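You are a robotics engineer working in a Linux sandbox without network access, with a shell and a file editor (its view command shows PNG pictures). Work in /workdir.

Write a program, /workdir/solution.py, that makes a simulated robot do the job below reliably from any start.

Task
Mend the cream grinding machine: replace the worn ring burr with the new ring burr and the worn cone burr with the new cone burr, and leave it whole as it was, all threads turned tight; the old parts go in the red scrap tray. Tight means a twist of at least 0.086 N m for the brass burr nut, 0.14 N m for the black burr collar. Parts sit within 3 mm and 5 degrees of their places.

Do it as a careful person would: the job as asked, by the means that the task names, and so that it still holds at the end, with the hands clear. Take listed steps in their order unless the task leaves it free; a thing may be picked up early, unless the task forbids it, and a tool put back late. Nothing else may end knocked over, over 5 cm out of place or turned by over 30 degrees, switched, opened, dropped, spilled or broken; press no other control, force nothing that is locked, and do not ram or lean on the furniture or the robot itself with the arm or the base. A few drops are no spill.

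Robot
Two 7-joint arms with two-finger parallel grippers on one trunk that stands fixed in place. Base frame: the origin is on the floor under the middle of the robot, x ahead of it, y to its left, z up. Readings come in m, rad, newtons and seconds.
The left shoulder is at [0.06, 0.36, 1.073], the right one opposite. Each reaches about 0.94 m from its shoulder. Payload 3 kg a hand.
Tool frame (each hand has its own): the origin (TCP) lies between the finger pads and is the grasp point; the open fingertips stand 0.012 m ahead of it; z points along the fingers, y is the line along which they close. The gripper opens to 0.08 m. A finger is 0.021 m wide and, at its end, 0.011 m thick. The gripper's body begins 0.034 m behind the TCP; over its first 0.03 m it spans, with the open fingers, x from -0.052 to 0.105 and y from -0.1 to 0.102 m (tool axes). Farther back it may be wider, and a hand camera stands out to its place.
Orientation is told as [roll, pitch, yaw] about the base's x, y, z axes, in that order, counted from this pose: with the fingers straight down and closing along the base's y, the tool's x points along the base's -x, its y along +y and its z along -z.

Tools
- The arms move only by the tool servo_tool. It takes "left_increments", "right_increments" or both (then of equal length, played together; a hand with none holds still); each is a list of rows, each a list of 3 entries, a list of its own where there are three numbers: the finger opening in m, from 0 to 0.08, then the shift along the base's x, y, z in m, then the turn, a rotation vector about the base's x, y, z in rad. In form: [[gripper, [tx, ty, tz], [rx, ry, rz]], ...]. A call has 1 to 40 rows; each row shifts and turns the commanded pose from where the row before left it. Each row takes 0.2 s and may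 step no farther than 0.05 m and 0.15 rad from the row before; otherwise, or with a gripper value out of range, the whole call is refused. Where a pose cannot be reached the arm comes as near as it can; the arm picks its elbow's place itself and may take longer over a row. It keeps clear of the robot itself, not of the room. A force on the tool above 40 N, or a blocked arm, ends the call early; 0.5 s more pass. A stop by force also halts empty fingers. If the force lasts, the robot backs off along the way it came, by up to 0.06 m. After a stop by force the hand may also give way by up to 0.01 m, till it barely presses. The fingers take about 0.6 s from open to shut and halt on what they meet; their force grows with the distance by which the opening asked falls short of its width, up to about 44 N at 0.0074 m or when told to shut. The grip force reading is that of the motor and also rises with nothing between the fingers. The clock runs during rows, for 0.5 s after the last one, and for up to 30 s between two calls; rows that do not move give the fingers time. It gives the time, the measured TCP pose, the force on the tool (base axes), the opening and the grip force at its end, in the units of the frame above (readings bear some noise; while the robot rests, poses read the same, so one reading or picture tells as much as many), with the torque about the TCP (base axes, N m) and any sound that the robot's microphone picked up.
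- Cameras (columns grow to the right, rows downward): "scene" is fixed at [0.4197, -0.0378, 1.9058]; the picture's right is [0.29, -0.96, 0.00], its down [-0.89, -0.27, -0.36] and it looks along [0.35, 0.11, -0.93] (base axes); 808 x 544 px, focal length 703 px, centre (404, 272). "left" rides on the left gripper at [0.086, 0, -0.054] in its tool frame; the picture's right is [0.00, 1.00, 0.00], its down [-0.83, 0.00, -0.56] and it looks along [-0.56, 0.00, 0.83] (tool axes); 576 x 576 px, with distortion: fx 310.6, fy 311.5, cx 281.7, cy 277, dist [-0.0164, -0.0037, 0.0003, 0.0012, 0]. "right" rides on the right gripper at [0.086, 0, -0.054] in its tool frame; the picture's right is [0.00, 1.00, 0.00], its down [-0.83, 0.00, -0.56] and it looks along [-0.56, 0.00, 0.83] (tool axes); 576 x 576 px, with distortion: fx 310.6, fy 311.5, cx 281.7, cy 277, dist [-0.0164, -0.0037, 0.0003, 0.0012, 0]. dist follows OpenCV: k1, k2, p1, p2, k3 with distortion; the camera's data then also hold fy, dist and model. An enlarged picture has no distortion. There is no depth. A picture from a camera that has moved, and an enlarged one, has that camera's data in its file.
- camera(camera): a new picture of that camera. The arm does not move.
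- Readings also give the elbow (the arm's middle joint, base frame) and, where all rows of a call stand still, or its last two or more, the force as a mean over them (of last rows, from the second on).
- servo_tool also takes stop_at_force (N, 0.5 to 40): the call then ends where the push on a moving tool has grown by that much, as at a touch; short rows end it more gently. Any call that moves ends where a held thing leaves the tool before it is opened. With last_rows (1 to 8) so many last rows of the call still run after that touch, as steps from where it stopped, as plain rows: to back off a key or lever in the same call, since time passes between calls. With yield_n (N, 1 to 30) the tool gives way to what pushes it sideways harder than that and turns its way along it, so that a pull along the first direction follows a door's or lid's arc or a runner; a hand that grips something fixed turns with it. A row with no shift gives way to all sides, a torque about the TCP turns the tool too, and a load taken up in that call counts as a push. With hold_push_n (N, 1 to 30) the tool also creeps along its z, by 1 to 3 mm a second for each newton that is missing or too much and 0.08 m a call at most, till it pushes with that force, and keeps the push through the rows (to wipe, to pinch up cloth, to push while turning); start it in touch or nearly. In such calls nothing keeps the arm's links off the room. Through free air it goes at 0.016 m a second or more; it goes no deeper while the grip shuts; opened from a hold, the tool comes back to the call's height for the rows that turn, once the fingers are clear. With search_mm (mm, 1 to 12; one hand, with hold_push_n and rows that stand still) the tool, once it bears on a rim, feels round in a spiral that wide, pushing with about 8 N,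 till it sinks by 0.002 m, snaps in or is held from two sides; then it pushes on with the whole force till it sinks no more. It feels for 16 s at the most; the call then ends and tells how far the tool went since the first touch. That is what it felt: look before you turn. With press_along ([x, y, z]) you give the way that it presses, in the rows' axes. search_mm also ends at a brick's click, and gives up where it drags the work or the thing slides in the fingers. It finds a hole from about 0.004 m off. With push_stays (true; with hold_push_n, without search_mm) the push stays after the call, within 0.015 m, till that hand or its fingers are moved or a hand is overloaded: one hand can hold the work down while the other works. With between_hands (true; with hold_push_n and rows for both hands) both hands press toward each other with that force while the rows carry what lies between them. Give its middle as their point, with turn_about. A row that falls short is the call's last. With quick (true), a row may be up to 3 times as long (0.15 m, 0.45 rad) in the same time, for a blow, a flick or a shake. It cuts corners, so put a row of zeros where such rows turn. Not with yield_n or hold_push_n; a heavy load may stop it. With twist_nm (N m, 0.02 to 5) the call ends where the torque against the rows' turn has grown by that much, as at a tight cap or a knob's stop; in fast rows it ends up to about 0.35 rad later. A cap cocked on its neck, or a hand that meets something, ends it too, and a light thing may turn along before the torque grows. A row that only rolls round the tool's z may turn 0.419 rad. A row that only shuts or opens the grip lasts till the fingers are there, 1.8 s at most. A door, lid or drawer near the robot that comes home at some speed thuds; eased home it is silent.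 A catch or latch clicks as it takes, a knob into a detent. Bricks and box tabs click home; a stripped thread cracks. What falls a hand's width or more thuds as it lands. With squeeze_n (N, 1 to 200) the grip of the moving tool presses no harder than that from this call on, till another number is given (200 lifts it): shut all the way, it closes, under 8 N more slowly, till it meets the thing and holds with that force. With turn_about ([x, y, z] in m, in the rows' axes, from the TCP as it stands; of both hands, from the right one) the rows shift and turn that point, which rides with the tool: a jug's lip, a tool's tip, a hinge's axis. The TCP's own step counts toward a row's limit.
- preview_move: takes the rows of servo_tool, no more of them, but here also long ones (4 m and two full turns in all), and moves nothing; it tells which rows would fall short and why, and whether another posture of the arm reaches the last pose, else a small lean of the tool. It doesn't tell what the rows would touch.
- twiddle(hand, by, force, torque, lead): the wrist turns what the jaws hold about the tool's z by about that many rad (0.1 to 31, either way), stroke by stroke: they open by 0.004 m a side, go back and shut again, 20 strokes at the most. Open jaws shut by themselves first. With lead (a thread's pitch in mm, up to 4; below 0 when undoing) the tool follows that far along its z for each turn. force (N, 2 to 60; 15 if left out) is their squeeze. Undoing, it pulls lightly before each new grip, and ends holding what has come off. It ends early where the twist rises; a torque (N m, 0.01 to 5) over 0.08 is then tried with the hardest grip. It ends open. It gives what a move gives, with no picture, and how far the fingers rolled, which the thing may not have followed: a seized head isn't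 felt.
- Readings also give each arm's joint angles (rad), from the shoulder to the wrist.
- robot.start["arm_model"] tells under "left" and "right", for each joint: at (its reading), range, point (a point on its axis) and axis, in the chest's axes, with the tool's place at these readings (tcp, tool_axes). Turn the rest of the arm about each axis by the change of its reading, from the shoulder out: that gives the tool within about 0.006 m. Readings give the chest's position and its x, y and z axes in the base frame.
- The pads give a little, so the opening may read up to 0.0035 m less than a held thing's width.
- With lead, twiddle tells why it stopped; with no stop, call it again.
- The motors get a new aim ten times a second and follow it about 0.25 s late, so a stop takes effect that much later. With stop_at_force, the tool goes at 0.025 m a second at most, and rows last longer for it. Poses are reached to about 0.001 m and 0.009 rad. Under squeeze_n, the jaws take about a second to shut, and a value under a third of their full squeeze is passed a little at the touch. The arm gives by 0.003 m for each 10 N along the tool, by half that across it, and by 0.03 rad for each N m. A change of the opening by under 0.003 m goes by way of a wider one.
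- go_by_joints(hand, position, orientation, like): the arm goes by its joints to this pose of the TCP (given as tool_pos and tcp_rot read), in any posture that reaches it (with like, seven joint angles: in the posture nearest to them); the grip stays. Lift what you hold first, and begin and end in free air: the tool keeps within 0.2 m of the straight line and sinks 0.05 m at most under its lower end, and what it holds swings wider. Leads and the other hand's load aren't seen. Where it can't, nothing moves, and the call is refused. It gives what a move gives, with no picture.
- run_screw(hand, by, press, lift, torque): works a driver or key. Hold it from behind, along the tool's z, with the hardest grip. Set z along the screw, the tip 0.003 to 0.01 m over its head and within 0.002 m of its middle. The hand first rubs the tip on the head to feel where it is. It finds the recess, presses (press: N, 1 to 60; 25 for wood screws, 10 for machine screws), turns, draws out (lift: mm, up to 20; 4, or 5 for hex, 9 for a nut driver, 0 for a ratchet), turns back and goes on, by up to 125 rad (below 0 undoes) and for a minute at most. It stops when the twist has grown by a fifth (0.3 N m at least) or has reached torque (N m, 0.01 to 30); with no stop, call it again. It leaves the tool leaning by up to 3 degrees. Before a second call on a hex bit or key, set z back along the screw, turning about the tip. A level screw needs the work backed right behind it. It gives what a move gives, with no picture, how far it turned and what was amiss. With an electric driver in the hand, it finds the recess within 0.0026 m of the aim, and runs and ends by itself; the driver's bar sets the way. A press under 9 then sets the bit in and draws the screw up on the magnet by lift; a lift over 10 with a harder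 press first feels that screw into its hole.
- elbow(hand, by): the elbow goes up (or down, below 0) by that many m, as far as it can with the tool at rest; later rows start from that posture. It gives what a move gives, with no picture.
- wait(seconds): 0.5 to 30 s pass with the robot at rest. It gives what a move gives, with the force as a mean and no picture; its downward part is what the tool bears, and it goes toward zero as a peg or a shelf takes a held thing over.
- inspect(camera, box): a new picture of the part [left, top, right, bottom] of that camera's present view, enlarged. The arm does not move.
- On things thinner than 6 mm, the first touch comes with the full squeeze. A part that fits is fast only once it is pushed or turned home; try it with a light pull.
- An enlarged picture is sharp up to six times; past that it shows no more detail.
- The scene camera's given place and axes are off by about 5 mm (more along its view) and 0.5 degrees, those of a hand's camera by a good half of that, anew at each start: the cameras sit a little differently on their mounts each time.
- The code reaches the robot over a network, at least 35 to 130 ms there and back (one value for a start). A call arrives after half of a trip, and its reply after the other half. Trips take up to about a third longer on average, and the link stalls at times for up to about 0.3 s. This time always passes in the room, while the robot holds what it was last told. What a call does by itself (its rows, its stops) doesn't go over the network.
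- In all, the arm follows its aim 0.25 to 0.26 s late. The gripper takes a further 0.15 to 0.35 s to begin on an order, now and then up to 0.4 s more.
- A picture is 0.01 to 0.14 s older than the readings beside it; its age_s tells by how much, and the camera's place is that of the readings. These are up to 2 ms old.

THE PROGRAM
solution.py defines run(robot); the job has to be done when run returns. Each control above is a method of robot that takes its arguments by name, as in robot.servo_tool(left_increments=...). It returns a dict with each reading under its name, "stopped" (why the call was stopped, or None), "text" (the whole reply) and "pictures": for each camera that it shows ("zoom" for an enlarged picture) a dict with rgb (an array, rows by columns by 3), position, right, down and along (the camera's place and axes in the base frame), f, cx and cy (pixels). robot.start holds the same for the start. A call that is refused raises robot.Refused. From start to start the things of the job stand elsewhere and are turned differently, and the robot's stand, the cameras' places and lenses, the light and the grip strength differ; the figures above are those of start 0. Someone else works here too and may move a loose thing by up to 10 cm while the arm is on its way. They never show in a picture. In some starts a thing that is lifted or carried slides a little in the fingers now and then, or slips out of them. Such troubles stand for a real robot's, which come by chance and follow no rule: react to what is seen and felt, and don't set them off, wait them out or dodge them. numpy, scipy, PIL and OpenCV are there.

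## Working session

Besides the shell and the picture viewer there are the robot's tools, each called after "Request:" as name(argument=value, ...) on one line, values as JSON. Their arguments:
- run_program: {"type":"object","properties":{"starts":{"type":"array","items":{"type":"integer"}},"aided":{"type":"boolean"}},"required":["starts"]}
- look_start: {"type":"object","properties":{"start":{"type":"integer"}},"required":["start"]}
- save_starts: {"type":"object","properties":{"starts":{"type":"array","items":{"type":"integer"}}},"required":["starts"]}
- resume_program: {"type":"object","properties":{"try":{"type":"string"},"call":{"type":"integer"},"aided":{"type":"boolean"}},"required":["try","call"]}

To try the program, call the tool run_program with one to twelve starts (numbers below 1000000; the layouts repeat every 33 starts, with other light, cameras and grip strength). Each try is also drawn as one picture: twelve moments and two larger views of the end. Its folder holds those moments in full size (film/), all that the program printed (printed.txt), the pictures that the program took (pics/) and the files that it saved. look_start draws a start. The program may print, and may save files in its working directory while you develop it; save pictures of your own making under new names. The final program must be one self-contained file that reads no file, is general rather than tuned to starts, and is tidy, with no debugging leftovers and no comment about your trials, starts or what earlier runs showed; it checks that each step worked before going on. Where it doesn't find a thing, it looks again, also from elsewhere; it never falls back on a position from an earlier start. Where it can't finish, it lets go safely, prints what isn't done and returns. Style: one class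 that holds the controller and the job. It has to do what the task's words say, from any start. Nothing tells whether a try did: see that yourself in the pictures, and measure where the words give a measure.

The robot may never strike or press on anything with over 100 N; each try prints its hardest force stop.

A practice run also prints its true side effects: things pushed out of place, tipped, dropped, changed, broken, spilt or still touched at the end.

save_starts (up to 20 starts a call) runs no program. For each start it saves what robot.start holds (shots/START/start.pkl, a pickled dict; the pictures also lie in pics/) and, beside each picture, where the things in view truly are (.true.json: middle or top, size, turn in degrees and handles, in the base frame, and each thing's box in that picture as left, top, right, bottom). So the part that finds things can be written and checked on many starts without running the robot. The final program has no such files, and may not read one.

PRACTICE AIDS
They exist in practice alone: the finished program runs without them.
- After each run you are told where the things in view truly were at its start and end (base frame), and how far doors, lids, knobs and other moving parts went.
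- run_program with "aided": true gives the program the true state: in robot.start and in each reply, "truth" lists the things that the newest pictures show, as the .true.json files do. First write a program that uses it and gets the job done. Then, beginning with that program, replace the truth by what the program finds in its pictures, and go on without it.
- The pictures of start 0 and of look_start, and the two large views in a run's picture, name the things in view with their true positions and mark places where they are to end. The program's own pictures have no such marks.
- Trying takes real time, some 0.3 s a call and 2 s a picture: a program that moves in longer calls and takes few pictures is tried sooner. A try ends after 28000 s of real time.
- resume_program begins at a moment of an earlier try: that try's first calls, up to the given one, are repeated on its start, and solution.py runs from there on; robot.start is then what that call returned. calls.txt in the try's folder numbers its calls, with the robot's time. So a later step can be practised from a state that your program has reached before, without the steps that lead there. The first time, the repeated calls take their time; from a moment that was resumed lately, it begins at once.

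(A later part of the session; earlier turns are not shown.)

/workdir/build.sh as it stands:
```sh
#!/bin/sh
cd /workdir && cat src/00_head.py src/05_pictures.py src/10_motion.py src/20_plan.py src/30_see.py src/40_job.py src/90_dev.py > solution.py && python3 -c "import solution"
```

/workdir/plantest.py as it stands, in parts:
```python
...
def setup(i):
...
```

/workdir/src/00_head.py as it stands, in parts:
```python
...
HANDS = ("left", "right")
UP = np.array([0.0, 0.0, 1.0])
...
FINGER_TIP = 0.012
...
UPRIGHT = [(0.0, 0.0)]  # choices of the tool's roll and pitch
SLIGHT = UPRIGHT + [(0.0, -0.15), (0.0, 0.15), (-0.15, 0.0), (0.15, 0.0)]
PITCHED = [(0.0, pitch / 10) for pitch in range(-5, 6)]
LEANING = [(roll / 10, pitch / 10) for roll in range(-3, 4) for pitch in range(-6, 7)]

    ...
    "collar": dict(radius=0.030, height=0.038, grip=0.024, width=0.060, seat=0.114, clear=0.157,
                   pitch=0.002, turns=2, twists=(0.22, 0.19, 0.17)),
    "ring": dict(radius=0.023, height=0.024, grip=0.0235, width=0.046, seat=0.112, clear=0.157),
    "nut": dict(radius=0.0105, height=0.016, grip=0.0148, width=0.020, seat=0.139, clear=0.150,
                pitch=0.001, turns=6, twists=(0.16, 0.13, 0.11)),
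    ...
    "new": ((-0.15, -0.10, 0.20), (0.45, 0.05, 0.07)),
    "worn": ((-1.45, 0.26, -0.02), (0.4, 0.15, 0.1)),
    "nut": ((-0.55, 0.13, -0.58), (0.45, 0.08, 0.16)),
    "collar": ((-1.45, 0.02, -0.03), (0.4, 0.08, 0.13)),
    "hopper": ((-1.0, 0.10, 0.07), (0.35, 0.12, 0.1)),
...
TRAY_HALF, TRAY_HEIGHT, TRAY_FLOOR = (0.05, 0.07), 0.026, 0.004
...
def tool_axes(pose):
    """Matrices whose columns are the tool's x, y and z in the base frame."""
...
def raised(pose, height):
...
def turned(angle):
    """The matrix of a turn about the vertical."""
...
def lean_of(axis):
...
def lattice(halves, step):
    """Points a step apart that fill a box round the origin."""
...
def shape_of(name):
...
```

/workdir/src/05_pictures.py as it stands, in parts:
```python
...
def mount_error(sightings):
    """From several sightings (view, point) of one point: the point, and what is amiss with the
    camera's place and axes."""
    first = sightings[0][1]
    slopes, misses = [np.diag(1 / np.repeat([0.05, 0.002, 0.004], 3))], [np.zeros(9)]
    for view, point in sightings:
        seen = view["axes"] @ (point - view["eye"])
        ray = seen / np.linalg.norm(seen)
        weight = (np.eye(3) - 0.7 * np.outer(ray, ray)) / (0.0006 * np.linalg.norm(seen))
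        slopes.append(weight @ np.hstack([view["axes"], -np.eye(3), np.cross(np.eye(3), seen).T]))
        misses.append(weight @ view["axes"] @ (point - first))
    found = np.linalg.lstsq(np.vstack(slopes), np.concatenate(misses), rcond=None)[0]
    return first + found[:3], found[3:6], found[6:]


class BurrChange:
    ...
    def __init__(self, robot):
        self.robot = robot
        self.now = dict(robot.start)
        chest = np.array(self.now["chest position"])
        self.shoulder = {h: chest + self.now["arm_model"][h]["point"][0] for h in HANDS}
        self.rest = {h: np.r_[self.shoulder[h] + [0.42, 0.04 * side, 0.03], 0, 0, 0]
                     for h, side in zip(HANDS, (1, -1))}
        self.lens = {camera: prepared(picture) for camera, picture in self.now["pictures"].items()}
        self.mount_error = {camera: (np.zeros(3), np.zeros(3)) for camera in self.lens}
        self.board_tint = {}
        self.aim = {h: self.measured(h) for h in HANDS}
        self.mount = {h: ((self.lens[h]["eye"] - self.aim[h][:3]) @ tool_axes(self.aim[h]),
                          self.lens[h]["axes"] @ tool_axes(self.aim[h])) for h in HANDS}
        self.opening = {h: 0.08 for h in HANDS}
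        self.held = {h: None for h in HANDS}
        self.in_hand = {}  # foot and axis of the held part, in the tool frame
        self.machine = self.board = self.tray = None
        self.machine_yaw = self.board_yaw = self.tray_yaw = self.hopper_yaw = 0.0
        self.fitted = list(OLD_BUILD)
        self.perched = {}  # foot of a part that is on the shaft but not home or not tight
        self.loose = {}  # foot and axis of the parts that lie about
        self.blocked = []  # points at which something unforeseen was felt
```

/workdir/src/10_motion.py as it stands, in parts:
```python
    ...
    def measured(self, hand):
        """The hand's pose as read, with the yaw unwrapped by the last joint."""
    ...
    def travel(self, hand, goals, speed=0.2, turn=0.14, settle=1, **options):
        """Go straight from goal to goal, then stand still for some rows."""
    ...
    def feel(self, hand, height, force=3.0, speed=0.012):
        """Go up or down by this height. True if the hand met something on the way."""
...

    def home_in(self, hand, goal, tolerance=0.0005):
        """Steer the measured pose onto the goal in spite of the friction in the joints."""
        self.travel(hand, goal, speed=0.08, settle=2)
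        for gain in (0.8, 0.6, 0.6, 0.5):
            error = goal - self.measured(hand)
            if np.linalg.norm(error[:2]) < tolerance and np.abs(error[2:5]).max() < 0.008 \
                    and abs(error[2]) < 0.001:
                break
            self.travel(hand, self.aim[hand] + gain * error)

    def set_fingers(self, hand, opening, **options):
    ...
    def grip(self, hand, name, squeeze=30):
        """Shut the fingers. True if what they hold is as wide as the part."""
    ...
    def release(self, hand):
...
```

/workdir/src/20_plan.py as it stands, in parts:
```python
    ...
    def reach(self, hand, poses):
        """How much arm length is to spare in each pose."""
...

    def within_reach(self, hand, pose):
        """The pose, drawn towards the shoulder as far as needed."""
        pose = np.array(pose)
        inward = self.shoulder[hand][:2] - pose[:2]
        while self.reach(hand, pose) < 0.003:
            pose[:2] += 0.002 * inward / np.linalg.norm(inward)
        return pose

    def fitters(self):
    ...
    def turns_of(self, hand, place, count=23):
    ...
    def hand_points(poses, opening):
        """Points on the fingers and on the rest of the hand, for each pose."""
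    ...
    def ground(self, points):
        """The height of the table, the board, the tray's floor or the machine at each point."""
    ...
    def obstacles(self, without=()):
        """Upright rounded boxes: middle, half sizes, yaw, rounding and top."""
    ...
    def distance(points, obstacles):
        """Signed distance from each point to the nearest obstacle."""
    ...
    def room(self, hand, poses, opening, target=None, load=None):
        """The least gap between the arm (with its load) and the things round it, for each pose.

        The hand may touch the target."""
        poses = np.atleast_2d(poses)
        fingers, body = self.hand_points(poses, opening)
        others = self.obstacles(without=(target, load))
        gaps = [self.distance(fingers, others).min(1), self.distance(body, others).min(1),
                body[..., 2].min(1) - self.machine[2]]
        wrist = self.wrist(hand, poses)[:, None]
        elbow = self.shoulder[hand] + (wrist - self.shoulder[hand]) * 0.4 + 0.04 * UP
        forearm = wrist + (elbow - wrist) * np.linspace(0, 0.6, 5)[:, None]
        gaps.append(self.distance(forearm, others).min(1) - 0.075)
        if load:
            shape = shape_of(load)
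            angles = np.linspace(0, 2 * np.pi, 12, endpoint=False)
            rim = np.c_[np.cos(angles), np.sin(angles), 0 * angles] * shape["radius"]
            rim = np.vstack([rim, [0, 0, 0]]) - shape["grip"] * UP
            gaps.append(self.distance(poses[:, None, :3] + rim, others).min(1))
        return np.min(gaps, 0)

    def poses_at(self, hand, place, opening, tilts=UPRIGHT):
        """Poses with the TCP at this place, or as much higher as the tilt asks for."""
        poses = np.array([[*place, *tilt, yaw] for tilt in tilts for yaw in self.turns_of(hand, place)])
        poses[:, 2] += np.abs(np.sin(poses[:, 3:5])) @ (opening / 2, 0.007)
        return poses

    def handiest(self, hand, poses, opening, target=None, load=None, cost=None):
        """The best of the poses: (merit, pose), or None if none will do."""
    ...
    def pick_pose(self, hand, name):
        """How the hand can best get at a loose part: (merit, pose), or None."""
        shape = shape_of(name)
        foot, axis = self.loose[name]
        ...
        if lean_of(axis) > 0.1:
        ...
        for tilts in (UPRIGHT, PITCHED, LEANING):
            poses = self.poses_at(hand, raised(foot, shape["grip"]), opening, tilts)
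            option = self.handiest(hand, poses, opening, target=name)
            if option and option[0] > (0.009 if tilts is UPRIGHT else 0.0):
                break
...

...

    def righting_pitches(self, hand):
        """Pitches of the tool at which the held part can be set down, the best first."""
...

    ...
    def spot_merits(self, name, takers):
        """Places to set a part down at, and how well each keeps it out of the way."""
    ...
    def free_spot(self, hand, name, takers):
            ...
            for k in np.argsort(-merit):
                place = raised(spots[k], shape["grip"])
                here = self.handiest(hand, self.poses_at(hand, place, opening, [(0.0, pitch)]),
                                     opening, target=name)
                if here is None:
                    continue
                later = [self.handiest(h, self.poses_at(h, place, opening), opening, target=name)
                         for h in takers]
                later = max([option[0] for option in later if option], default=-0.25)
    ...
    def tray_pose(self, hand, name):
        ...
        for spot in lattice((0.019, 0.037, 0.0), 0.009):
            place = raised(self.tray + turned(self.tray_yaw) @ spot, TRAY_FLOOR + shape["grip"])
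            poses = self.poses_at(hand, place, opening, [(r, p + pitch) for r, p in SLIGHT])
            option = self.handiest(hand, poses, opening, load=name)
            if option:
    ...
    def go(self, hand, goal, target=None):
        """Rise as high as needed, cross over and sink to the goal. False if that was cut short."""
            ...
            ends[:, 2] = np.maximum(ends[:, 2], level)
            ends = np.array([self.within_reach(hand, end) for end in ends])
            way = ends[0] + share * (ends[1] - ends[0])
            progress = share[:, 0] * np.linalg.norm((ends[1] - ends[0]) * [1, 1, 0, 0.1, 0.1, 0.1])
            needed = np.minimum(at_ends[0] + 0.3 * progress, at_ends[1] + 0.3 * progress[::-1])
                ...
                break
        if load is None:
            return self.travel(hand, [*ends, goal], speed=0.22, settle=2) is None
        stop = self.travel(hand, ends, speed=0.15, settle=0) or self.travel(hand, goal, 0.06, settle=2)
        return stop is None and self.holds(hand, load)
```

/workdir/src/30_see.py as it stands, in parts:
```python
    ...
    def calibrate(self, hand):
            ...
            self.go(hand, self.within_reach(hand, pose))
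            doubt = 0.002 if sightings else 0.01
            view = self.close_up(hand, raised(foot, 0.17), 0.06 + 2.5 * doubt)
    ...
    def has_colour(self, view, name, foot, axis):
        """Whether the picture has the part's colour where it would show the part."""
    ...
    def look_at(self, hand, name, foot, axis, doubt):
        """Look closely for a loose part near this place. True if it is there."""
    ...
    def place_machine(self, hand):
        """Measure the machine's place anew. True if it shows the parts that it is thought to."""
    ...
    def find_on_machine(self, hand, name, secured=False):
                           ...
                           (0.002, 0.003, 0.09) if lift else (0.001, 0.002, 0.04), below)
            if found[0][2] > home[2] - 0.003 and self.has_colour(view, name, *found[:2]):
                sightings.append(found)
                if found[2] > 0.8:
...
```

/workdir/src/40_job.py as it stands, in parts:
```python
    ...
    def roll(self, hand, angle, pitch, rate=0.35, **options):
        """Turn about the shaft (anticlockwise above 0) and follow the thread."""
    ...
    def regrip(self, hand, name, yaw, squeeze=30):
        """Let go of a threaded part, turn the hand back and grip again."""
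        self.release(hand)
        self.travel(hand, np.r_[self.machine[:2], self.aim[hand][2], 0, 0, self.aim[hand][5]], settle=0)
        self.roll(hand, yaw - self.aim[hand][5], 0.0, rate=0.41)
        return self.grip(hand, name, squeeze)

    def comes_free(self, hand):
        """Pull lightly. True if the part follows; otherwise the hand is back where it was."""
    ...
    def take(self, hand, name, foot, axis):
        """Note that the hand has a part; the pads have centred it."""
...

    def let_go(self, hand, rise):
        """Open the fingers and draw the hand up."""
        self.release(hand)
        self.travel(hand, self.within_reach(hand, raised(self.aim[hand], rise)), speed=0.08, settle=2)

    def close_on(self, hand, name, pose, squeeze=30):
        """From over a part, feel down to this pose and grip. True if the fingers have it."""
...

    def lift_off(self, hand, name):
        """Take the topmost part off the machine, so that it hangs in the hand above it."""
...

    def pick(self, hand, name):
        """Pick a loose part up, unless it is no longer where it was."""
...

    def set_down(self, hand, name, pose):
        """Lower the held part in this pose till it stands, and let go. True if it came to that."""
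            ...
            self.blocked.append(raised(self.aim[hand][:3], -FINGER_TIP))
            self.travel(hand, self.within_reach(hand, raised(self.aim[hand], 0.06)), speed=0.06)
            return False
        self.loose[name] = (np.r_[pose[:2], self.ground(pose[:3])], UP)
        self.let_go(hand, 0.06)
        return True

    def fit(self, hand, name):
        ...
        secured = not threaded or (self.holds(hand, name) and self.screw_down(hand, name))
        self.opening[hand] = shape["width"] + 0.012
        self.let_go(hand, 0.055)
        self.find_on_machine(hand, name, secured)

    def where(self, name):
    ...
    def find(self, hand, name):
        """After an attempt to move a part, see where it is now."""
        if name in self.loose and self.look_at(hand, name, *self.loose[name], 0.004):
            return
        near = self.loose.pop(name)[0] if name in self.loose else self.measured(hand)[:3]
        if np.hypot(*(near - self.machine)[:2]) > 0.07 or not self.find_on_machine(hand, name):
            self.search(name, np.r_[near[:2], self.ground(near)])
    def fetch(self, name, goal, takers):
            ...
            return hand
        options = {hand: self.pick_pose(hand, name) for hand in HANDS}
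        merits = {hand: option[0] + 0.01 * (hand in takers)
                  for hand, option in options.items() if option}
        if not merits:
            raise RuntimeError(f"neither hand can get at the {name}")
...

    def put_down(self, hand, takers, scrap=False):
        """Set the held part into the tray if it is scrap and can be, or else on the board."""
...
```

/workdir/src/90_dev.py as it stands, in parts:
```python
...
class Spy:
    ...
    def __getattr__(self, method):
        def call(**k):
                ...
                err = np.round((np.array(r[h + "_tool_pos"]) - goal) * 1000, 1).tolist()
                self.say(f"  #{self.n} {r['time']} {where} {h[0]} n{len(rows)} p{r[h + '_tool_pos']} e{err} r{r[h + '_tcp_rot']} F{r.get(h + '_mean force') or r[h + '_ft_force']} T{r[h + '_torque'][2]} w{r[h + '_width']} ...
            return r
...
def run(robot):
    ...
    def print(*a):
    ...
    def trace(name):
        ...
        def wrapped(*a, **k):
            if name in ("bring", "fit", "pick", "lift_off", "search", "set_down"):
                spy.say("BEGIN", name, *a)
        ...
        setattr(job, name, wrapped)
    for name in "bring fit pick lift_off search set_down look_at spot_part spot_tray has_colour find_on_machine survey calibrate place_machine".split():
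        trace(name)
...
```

View /workdir/runs/015_start117/film.png

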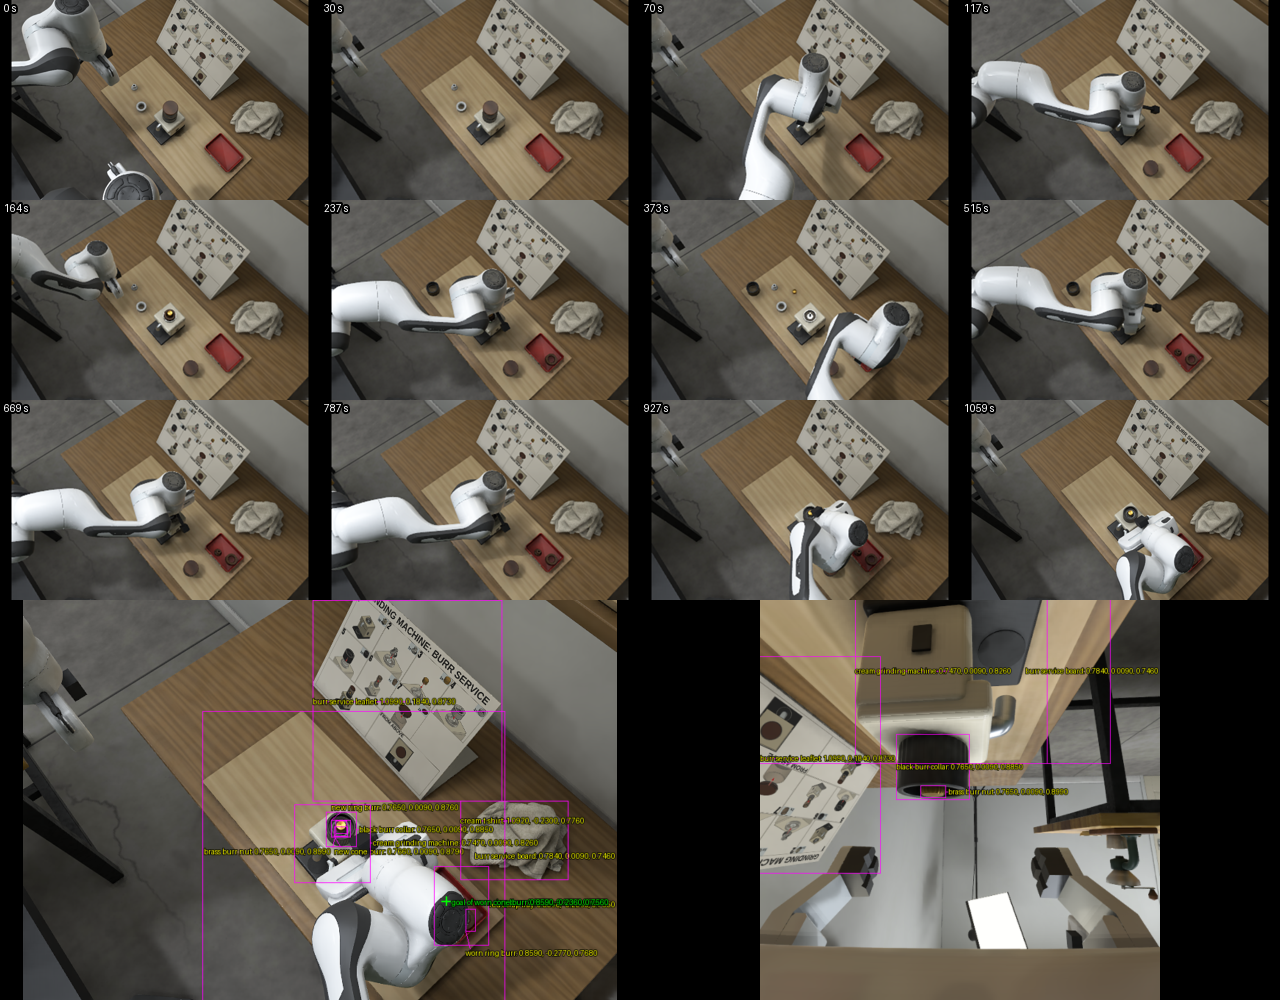

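```bash
cd /workdir && python3 - <<'EOF'
def sub(p, a, b, n=1):
    s=open(p).read(); assert s.count(a)>=1,(p,a); assert n==0 or s.count(a)==n,(p,a,s.count(a)); open(p,'w').write(s.replace(a,b))
H,P,M,L,E,J,D=['src/'+f for f in('00_head.py','05_pictures.py','10_motion.py','20_plan.py','30_see.py','40_job.py','90_dev.py')]
sub(H,'"collar": ((-1.45, 0.02, -0.03), (0.4, 0.08, 0.13)),','"collar": ((-1.35, -0.04, 0.08), (0.4, 0.09, 0.14)),')
sub(H,'"worn": ((-1.45, 0.26, -0.02), (0.4, 0.15, 0.1)),','"worn": ((-1.35, 0.23, -0.01), (0.45, 0.15, 0.1)),')
sub(H,'"nut": ((-0.55, 0.13, -0.58), (0.45, 0.08, 0.16)),','"nut": ((-0.65, 0.13, -0.56), (0.45, 0.08, 0.16)),')
sub(H,'for roll in range(-3, 4) for pitch','for roll in range(-2, 3) for pitch')
sub(P,'np.repeat([0.05, 0.002, 0.004], 3)','np.repeat([0.05, 0.003, 0.007], 3)')
sub(P,'[0.42, 0.04 * side, 0.03]','[0.36, 0.05 * side, 0.03]')
sub(E,'doubt = 0.002 if sightings else 0.01','doubt = 0.005 if sightings else 0.01')
sub(E,'''            if found[0][2] > home[2] - 0.003 and self.has_colour(view, name, *found[:2]):
''','''            if found[0][2] > home[2] - 0.003 \\
                    and (found[2] > 0.8 or self.has_colour(view, name, *found[:2])):
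''')
sub(M,'''    def home_in(self, hand, goal, tolerance=0.0005):
        """Steer the measured pose onto the goal in spite of the friction in the joints."""
        self.travel(hand, goal, speed=0.08, settle=2)
        for gain''','''    def home_in(self, hand, goal, tolerance):
        self.travel(hand, goal, speed=0.08, settle=2)
        self.trim(hand, goal, tolerance)

    def trim(self, hand, goal, tolerance):
        """Steer the measured pose onto the goal in spite of the friction in the joints."""
        for gain''')
sub(J,'''        self.travel(hand, np.r_[self.machine[:2], self.aim[hand][2], 0, 0, self.aim[hand][5]], settle=0)
        self.roll(hand, yaw - self.aim[hand][5], 0.0, rate=0.41)
''','''        self.roll(hand, yaw - self.aim[hand][5], 0.0, rate=0.41)
        self.trim(hand, np.r_[self.machine[:2], self.measured(hand)[2], 0, 0, yaw], 0.0007)
''')
sub(L,'''    def within_reach(self, hand, pose):
        """The pose, drawn towards the shoulder as far as needed."""
        pose = np.array(pose)
        inward = self.shoulder[hand][:2] - pose[:2]
        while self.reach(hand, pose) < 0.003:
            pose[:2] += 0.002 * inward / np.linalg.norm(inward)
        return pose
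''','''    def within_reach(self, hand, poses):
        """The poses, drawn towards the shoulder as far as needed."""
        poses = np.array(poses)
        inward = self.shoulder[hand][:2] - poses[..., :2]
        inward /= np.linalg.norm(inward, axis=-1, keepdims=True)
        for _ in range(5):
            poses[..., :2] += inward * np.maximum(0.003 - self.reach(hand, poses), 0)[..., None]
        return poses
''')
sub(L,'''        gaps = [self.distance(fingers, others).min(1), self.distance(body, others).min(1),
''','''        footing = self.ground(self.loose[target][0]) if target in self.loose else 0.0
        higher = [obstacle for obstacle in others if obstacle[-1] > footing + 0.001]
        gaps = [self.distance(fingers, higher).min(1), self.distance(body, others).min(1),
''')
sub(L,'''    def poses_at(self, hand, place, opening, tilts=UPRIGHT):
        """Poses with the TCP at this place, or as much higher as the tilt asks for."""
        poses = np.array([[*place, *tilt, yaw] for tilt in tilts for yaw in self.turns_of(hand, place)])
        poses[:, 2] += np.abs(np.sin(poses[:, 3:5])) @ (opening / 2, 0.007)
        return poses
''','''    def poses_at(self, hand, name, foot, tilts=UPRIGHT):
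        """Poses in which the hand holds a part that stands at this foot."""
        shape = shape_of(name)
        poses = np.array([[*raised(foot, shape["grip"]), *tilt, yaw]
                          for tilt in tilts for yaw in self.turns_of(hand, foot)])
        poses[:, 2] += 0.007 * np.abs(np.sin(poses[:, 4]))
        tips = self.hand_points(poses, shape["width"] + 0.02)[0][..., 2].min(1)
        return raised(poses, np.maximum(foot[2] + 0.002 - tips, 0))
''')
sub(L,'''            poses = self.poses_at(hand, raised(foot, shape["grip"]), opening, tilts)
            option = self.handiest(hand, poses, opening, target=name)
''','''            option = self.handiest(hand, self.poses_at(hand, name, foot, tilts), opening, name)
''')
sub(L,'''                place = raised(spots[k], shape["grip"])
                here = self.handiest(hand, self.poses_at(hand, place, opening, [(0.0, pitch)]),
                                     opening, target=name)
''','''                poses = self.poses_at(hand, name, spots[k], [(0.0, pitch)])
                here = self.handiest(hand, poses, opening, name)
''')
sub(L,'''                later = [self.handiest(h, self.poses_at(h, place, opening), opening, target=name)
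''','''                later = [self.handiest(h, self.poses_at(h, name, spots[k]), opening, name)
''')
sub(L,'''            place = raised(self.tray + turned(self.tray_yaw) @ spot, TRAY_FLOOR + shape["grip"])
            poses = self.poses_at(hand, place, opening, [(r, p + pitch) for r, p in SLIGHT])
''','''            foot = raised(self.tray + turned(self.tray_yaw) @ spot, TRAY_FLOOR)
            poses = self.poses_at(hand, name, foot, [(r, p + pitch) for r, p in SLIGHT])
''')
sub(L,'''            ends = np.array([self.within_reach(hand, end) for end in ends])
            way = ends[0] + share * (ends[1] - ends[0])
''','''            ends = self.within_reach(hand, ends)
            line = ends[0] + share * (ends[1] - ends[0])
            way = self.within_reach(hand, line)
''')
sub(L,'''        if load is None:
            return self.travel(hand, [*ends, goal], speed=0.22, settle=2) is None
        stop = self.travel(hand, ends, speed=0.15, settle=0) or''','''        way = ends if np.allclose(way, line, atol=0.001) else way[::3]
        if load is None:
            return self.travel(hand, [*way, goal], speed=0.22, settle=2) is None
        stop = self.travel(hand, way, speed=0.15, settle=0) or''')
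sub(J,'''        merits = {hand: option[0] + 0.01 * (hand in takers)
''','''        merits = {hand: option[0] + 0.01 * (hand in takers)
                  - 0.02 * abs(option[1][1] - self.shoulder[hand][1])
''')
sub(J,'''        if name in self.loose and self.look_at(hand, name, *self.loose[name], 0.004):
            return
        near = self.loose.pop(name)[0] if name in self.loose else self.measured(hand)[:3]
''','''        if self.where(name) in ("board", "tray") \\
                and self.look_at(hand, name, *self.loose[name], 0.004):
            return
        near = self.loose.pop(name)[0] if name in self.loose else self.measured(hand)[:3]
''')
sub(D,''' w{r[h + '_width']} g{r''',''' E{np.round(r[h + '_elbow'], 2).tolist()} w{r[h + '_width']} g{r''')
EOF
sh build.sh && (python3 plantest.py 1 2 6 12 15 18 21 > o1 2>&1 &  python3 plantest.py 0 3 4 5 27 30 32 > o2 2>&1; wait; cat o1 o2 | cut -c1-330)
```

```text
1 [0.713 0.01 ] ['left', 'right'] 11.6s [('worn ring', [0.0, -0.036, 0.0, 0.0, -1.538]), ('worn cone', [0.0, 0.027, 0.0, 0.0, 1.462])] 
      [('new cone', {'l': (0.021, [0.0, 0.7]), 'r': (0.021, [0.0, 0.7])}), ('new ring', {'l': (0.022, [0.0, 0.0]), 'r': (-0.011, [0.2, 0.2])})]
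2 [0.763 0.06 ] ['left'] 6.0s [('stage', [-0.06, -0.16, -1.15]), ('worn ring', [0.0, -0.036, 0.0, -0.15, 1.191]), ('stage', [-0.06, -0.16, -1.15]), ('worn cone', [-0.009, 0.027, 0.0, -0.15, 0.053])] 
      [('new cone', {'l': (0.022, [0.0, 0.0]), 'r': (0.004, [0.0, -0.4])}), ('new ring', {'l': (0.002, [0.0, -0.4])})]
6 [ 0.763 -0.04 ] ['right'] 7.1s [('worn ring', [0.0, -0.036, 0.0, -0.15, 1.067]), ('worn cone', [-0.018, 0.027, 0.0, 0.0, -0.068])] 
      [('new cone', {'l': (0.004, [0.0, -0.4])}), ('over', [-0.04, 0.11], {'r': (0.007, [0.0, 0.0])}), ('new ring', {'l': (0.022, [0.0, 0.0]), 'r': (-0.005, [0.0, 0.6])})]
12 [0.713 0.06 ] ['left', 'right'] 11.1s [('worn ring', [0.0, 0.036, 0.0, 0.0, 1.536]), ('worn cone', [0.0, -0.027, 0.0, 0.0, 1.457])] 
      [('new cone', {'l': (0.022, [0.0, 0.0]), 'r': (0.002, [0.0, 0.5])}), ('new ring', {'l': (0.021, [0.0, 0.5]), 'r': (0.021, [0.0, 0.5])})]
15 [0.713 0.01 ] ['left', 'right'] 18.3s [('worn ring', [0.0, -0.036, 0.0, 0.0, -1.538]), ('worn cone', [0.0, 0.027, 0.0, 0.0, 1.462])] 
      [('new cone', {'l': (-0.012, [0.0, -0.5]), 'r': (-0.007, [0.0, -0.5])}), ('new ring', {'l': (0.022, [0.0, 0.0]), 'r': (0.022, [0.0, 0.0])})]
18 [0.763 0.01 ] ['left', 'right'] 8.2s [('worn ring', [0.0, -0.036, 0.0, -0.15, 1.129]), ('worn cone', [-0.018, 0.027, 0.0, 0.0, -0.005])] 
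      [('new cone', {'l': (0.022, [0.0, 0.0])}), ('new ring', {'l': (0.022, [0.0, 0.0]), 'r': (0.001, [0.2, 0.1])})]
21 [0.713 0.01 ] ['left', 'right'] 11.9s [('worn ring', [0.0, -0.036, 0.0, 0.0, -1.539]), ('worn cone', [0.0, 0.027, 0.0, 0.0, 1.462])] 
      [('new cone', {'l': (0.017, [0.0, 0.0]), 'r': (0.017, [0.0, 0.0])}), ('new ring', {})]
0 [0.763 0.06 ] ['left'] 7.0s [('stage', [-0.06, -0.16, -1.15]), ('worn ring', [0.0, -0.036, 0.0, -0.15, 1.191]), ('stage', [-0.06, -0.16, -1.15]), ('worn cone', [-0.009, 0.027, 0.0, -0.15, 0.053])] 
      [('new cone', {'l': (0.022, [0.0, 0.0]), 'r': (0.012, [0.0, -0.2])}), ('new ring', {'l': (0.022, [0.0, 0.0])})]
3 [ 0.763 -0.04 ] ['right'] 6.2s [('worn ring', [0.0, -0.036, 0.0, -0.15, 1.067]), ('worn cone', [-0.018, 0.027, 0.0, 0.0, -0.067])] 
      [('new cone', {'l': (0.022, [0.0, 0.0]), 'r': (0.005, [0.2, 0.0])}), ('new ring', {'l': (0.022, [0.0, 0.0]), 'r': (0.007, [0.0, -0.3])})]
4 [ 0.763 -0.04 ] ['right'] 6.5s [('worn ring', [0.0, -0.036, 0.0, -0.15, 1.067]), ('worn cone', [-0.018, 0.027, 0.0, 0.0, -0.068])] 
      [('new cone', {'l': (0.022, [0.0, 0.0])}), ('over', [-0.04, 0.11], {'r': (0.007, [0.0, 0.0])}), ('new ring', {'l': (0.022, [0.0, 0.0])}), ('over', [-0.08, 0.16], {'r': (0.022, [0.0, 0.0])})]
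5 [ 0.713 -0.09 ] ['left', 'right'] 9.2s [('worn ring', [0.0, 0.036, 0.0, 0.0, -1.575]), ('worn cone', [0.0, -0.027, 0.0, 0.0, 1.502])] 
      [('new cone', {'l': (0.012, [0.0, 0.0]), 'r': (0.008, [0.0, 0.0])}), ('new ring', {'l': (0.021, [0.0, 0.0])})]
27 [0.713 0.01 ] ['left', 'right'] 11.3s [('worn ring', [0.0, -0.036, 0.0, 0.0, -1.538]), ('worn cone', [0.0, 0.027, 0.0, 0.0, 1.462])] 
      [('new cone', {'l': (0.006, [0.0, -0.4]), 'r': (0.004, [0.0, -0.4])}), ('new ring', {'l': (0.022, [0.0, 0.0]), 'r': (0.009, [0.0, -0.3])})]
30 [ 0.763 -0.04 ] ['right'] 9.2s [('worn ring', [0.0, -0.036, 0.0, -0.15, 1.067]), ('worn cone', [-0.018, 0.027, 0.0, 0.0, -0.068])] 
      [('new cone', {'l': (0.022, [0.0, 0.0])}), ('over', [-0.04, 0.11], {'r': (0.007, [0.0, 0.0])}), ('new ring', {'l': (0.01, [0.0, -0.2])}), ('over', [-0.08, 0.16], {'r': (0.022, [0.0, 0.0])})]
32 [ 0.763 -0.04 ] ['right'] 10.9s [('worn ring', [0.0, -0.036, 0.0, -0.15, 1.067]), ('worn cone', [-0.018, 0.027, 0.0, 0.0, -0.068])] 
      [('new cone', {'l': (0.0, [0.0, -0.2])}), ('over', [-0.04, 0.11], {'r': (0.007, [0.0, 0.0])}), ('new ring', {'l': (0.022, [0.0, 0.0])}), ('over', [-0.08, 0.16], {'r': (0.022, [0.0, 0.0])})]
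```

```bash
cd /workdir && cat > ed.py <<'EOF'
def sub(p, a, b, n=1):
    s=open(p).read(); assert s.count(a)>=1,(p,a); assert n==0 or s.count(a)==n,(p,a,s.count(a)); open(p,'w').write(s.replace(a,b))
def swap(p, start, end, new):
    s=open(p).read(); a=s.index(start); b=s.index(end,a+1) if end else len(s); open(p,'w').write(s[:a]+new+s[b:])
H,P,M,L,E,J,D=['src/'+f for f in('00_head.py','05_pictures.py','10_motion.py','20_plan.py','30_see.py','40_job.py','90_dev.py')]
EOF
python3 - <<'EOF'
from ed import *
sub(H,'''pitch=0.002, turns=2, twists=(0.22, 0.19, 0.17)),''','''bore=0.0245, pitch=0.002, turns=2, twists=(0.22, 0.19, 0.17)),''')
sub(H,'''seat=0.112, clear=0.157),
    "nut"''','''seat=0.112, clear=0.157,
                 bore=0.016),
    "nut"''')
sub(L,'''    def righting_pitches(self, hand):''','''    def hook_pose(self, hand, name):
        """How one open finger best gets into a standing part's bore: (least gap, pose), or None."""
        shape = shape_of(name)
        foot, axis = self.loose[name]
        if "bore" not in shape or lean_of(axis) > 0.1:
            return None
        turns = self.poses_at(hand, name, foot, LEANING)[:, 3:]
        for step in (0.08, 0.04, 0.02, 0.01, 0.005):
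            poses = np.c_[0 * turns, turns]
            closing, along = np.moveaxis(tool_axes(poses), -1, 0)[1:]
            closing = closing * np.sign(closing @ (self.shoulder[hand] - foot))[:, None]
            poses[:, :3] = raised(foot, shape["height"] - 0.006) - FINGER_TIP * along \\
                + 0.04 * closing + (shape["bore"] - 0.007) * closing * (1, 1, 0)
            gaps = np.min([self.reach(hand, poses), self.room(hand, poses, 0.08, name),
                           self.hand_points(poses, 0.08)[0][..., 2].min(1) - foot[2]], 0)
            merit = np.minimum(gaps, 0.01) - 0.001 * np.abs(turns[:, :2]).sum(1)
            best = np.argsort(-merit)[:10]
            turns = (turns[best, None] + lattice((1, 1, 1), 1) * step).reshape(-1, 3)
        return (gaps[best[0]], poses[best[0]]) if gaps[best[0]] > 0 else None

    def drag_way(self, hand, name, pose):
        """The shift by which a finger, hooked in in this pose, takes a part out into the open."""
        foot = self.loose[name][0]
        spots, merit = self.spot_merits(name, [hand])
        others = self.obstacles(without=(name,))
        for k in np.argsort(np.linalg.norm(spots - foot, axis=1) - 2 * merit):
            shifts = np.linspace(0, 1, 12)[:, None] * (spots[k] - foot)
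            poses = pose + np.c_[shifts, 0 * shifts]
            gaps = np.array([self.distance(foot + shifts + 0.005 * UP, others) - shape_of(name)["radius"],
                             self.reach(hand, poses), self.room(hand, poses, 0.08, name)])
            if np.all(gaps >= np.minimum(gaps[:, :1], 0.005) - 0.0002):
                return shifts[-1]
        raise RuntimeError(f"the {name} is shut in")

    def righting_pitches(self, hand):''')
swap(J,'    def close_on(','    def lift_off(','''    def feel_down(self, hand, name, pose):
        """From over a part, feel down to this pose. True if nothing was in the way."""
        shape = shape_of(name)
        self.home_in(hand, np.r_[pose[:2], self.aim[hand][2], pose[3:]], 0.001)
        for height in (shape["height"] - shape["grip"] + FINGER_TIP + 0.006, 0.0):
            if self.feel(hand, pose[2] + height - self.measured(hand)[2], force=4.0, speed=0.025):
                return False
            self.trim(hand, raised(pose, height), 0.0008)
        return True

    def back_up(self, hand):
        self.travel(hand, self.within_reach(hand, raised(self.aim[hand], 0.06)), 0.06, settle=2)

    def close_on(self, hand, name, pose, squeeze=30):
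        """From over a part, feel down to this pose and grip. True if the fingers have it."""
        opening = min(shape_of(name)["width"] + 0.02, 0.08)
        self.opening[hand] = opening
        if self.feel_down(hand, name, pose):
            if self.grip(hand, name, squeeze):
                return True
            self.set_fingers(hand, opening)
        self.back_up(hand)
        return False

''')
swap(J,'    def pick(','    def set_down(','''    def approach(self, hand, name, plan, opening):
        """Go over a loose part and look at it again. Gives the planned pose, or None."""
        self.set_fingers(hand, max(opening, 0.05))
        for _ in range(3):
            option = plan(hand, name)
            foot, axis = self.loose[name]
            if option is None or not self.go(hand, raised(option[1], 0.06)) \\
                    or not self.look_at(hand, name, foot, axis, 0.004):
                return None
            moved, tilted = np.array(self.loose[name]) - (foot, axis)
            pose = option[1] + np.r_[moved, 0, 0, 0]
            if np.linalg.norm(moved) < 0.005 and np.linalg.norm(tilted) < 0.1 \\
                    and min(self.room(hand, pose, opening, name)[0], self.reach(hand, pose)) > 0:
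                return pose
        return None

    def pick(self, hand, name):
        """Pick a loose part up, unless it is no longer where it was."""
        pose = self.approach(hand, name, self.pick_pose, shape_of(name)["width"] + 0.02)
        if pose is not None and self.close_on(hand, name, pose):
            self.take(hand, name, *self.loose[name])
            self.travel(hand, raised(self.aim[hand], 0.03), speed=0.06)

    def drag(self, hand, name):
        """Draw a part that no hand can grip out into the open, with a finger in its bore."""
        pose = self.approach(hand, name, self.hook_pose, 0.08)
        if pose is None:
            return
        shift = self.drag_way(hand, name, pose)
        if self.feel_down(hand, name, pose):
            self.travel(hand, self.aim[hand] + np.r_[shift, 0, 0, 0], 0.025, stop_at_force=8.0)
            shift = (self.measured(hand) - pose)[:3] * (1, 1, 0)
            self.loose[name] = (self.loose[name][0] + shift, UP)
        self.back_up(hand)

''')
swap(J,'''        options = {hand: self.pick_pose(hand, name) for hand in HANDS}''','    def put_down(','''        for plan, act in ((self.pick_pose, self.pick), (self.hook_pose, self.drag)):
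            options = {hand: plan(hand, name) for hand in HANDS}
            merits = {hand: option[0] + 0.01 * (hand in takers)
                      - 0.02 * abs(option[1][1] - self.shoulder[hand][1])
                      for hand, option in options.items() if option}
            if merits:
                hand = max(merits, key=merits.get)
                if goal == "machine" and hand in takers:
                    self.place_machine(hand)
                act(hand, name)
                return hand
        raise RuntimeError(f"neither hand can get at the {name}")

''')
sub(J,'''    def let_go(self, hand, rise):
        """Open the fingers and draw the hand up."""
        self.release(hand)
        self.travel(hand, self.within_reach(hand, raised(self.aim[hand], rise)), speed=0.08, settle=2)

''','')
sub(J,'''            self.travel(hand, self.within_reach(hand, raised(self.aim[hand], 0.06)), speed=0.06)
''','''            self.back_up(hand)
''')
sub(J,'''        self.let_go(hand, 0.06)
        return True''','''        self.release(hand)
        self.back_up(hand)
        return True''')
sub(J,'''        self.opening[hand] = shape["width"] + 0.012
        self.let_go(hand, 0.055)
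''','''        self.release(hand)
        self.back_up(hand)
''')
sub(J,'''            self.let_go(hand, 0.06)
        self.go(hand, self.rest[hand])
''','''            self.release(hand)
            self.back_up(hand)
        if not self.go(hand, self.rest[hand]):
            self.back_up(hand)
            self.go(hand, self.rest[hand])
''')
sub(D,'"bring fit pick lift_off','"bring fit pick drag lift_off')
sub(D,'("bring", "fit", "pick", "lift_off"','("bring", "fit", "pick", "drag", "lift_off"',2)
EOF
sh build.sh && cat > t16.py <<'EOF'
import plantest as P, solution as S, numpy as np, time
j=P.setup(21); j.fitted=['new cone','nut']; j.loose.pop('new cone')
for h in S.HANDS:
    t=time.time(); o=j.hook_pose(h,'new ring'); print(h,o and (round(o[0],4),o[1]),time.time()-t)
    if o: print(j.drag_way(h,'new ring',o[1]),time.time()-t)
EOF
python3 t16.py
```

```text
left (np.float64(0.0025), array([ 0.83 ,  0.057,  0.776, -0.15 , -0.14 , -0.237])) 0.6123175621032715
[0.01  0.182 0.   ] 0.81207275390625
right (np.float64(0.0017), array([ 0.829, -0.041,  0.775, -0.16 ,  0.16 ,  3.355])) 0.5924274921417236Traceback (most recent call last):
  File "/workdir/t16.py", line 5, in <module>
    if o: print(j.drag_way(h,'new ring',o[1]),time.time()-t)
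                ~~~~~~~~~~^^^^^^^^^^^^^^^^^^^
  File "/workdir/solution.py", line 768, in drag_way
    raise RuntimeError(f"the {name} is shut in")
RuntimeError: the new ring is shut in
```

```bash
cd /workdir && python3 - <<'EOF'
from ed import *
sub(L,'''            best = np.argsort(-merit)[:10]
            turns = (turns[best, None] + lattice((1, 1, 1), 1) * step).reshape(-1, 3)
        return (gaps[best[0]], poses[best[0]]) if gaps[best[0]] > 0 else None
''','''            best = np.argsort(-merit)[:10]
            turns = (turns[best, None] + lattice((1, 1, 1), 1) * step).reshape(-1, 3)
        gap, pose = gaps[best[0]], poses[best[0]]
        return (gap, pose) if gap > 0 and self.drag_way(hand, name, pose) is not None else None
''')
sub(L,'''        raise RuntimeError(f"the {name} is shut in")
''','''        return None
''')
sub(J,'''        if pose is None:
            return
        shift = self.drag_way(hand, name, pose)
''','''        shift = None if pose is None else self.drag_way(hand, name, pose)
        if shift is None:
            return
''')
EOF
sh build.sh && python3 t16.py
```

```text
left (np.float64(0.0025), array([ 0.83 ,  0.057,  0.776, -0.15 , -0.14 , -0.237])) 0.8503389358520508
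[0.01  0.182 0.   ] 1.0695135593414307
right None 3.611198902130127
```

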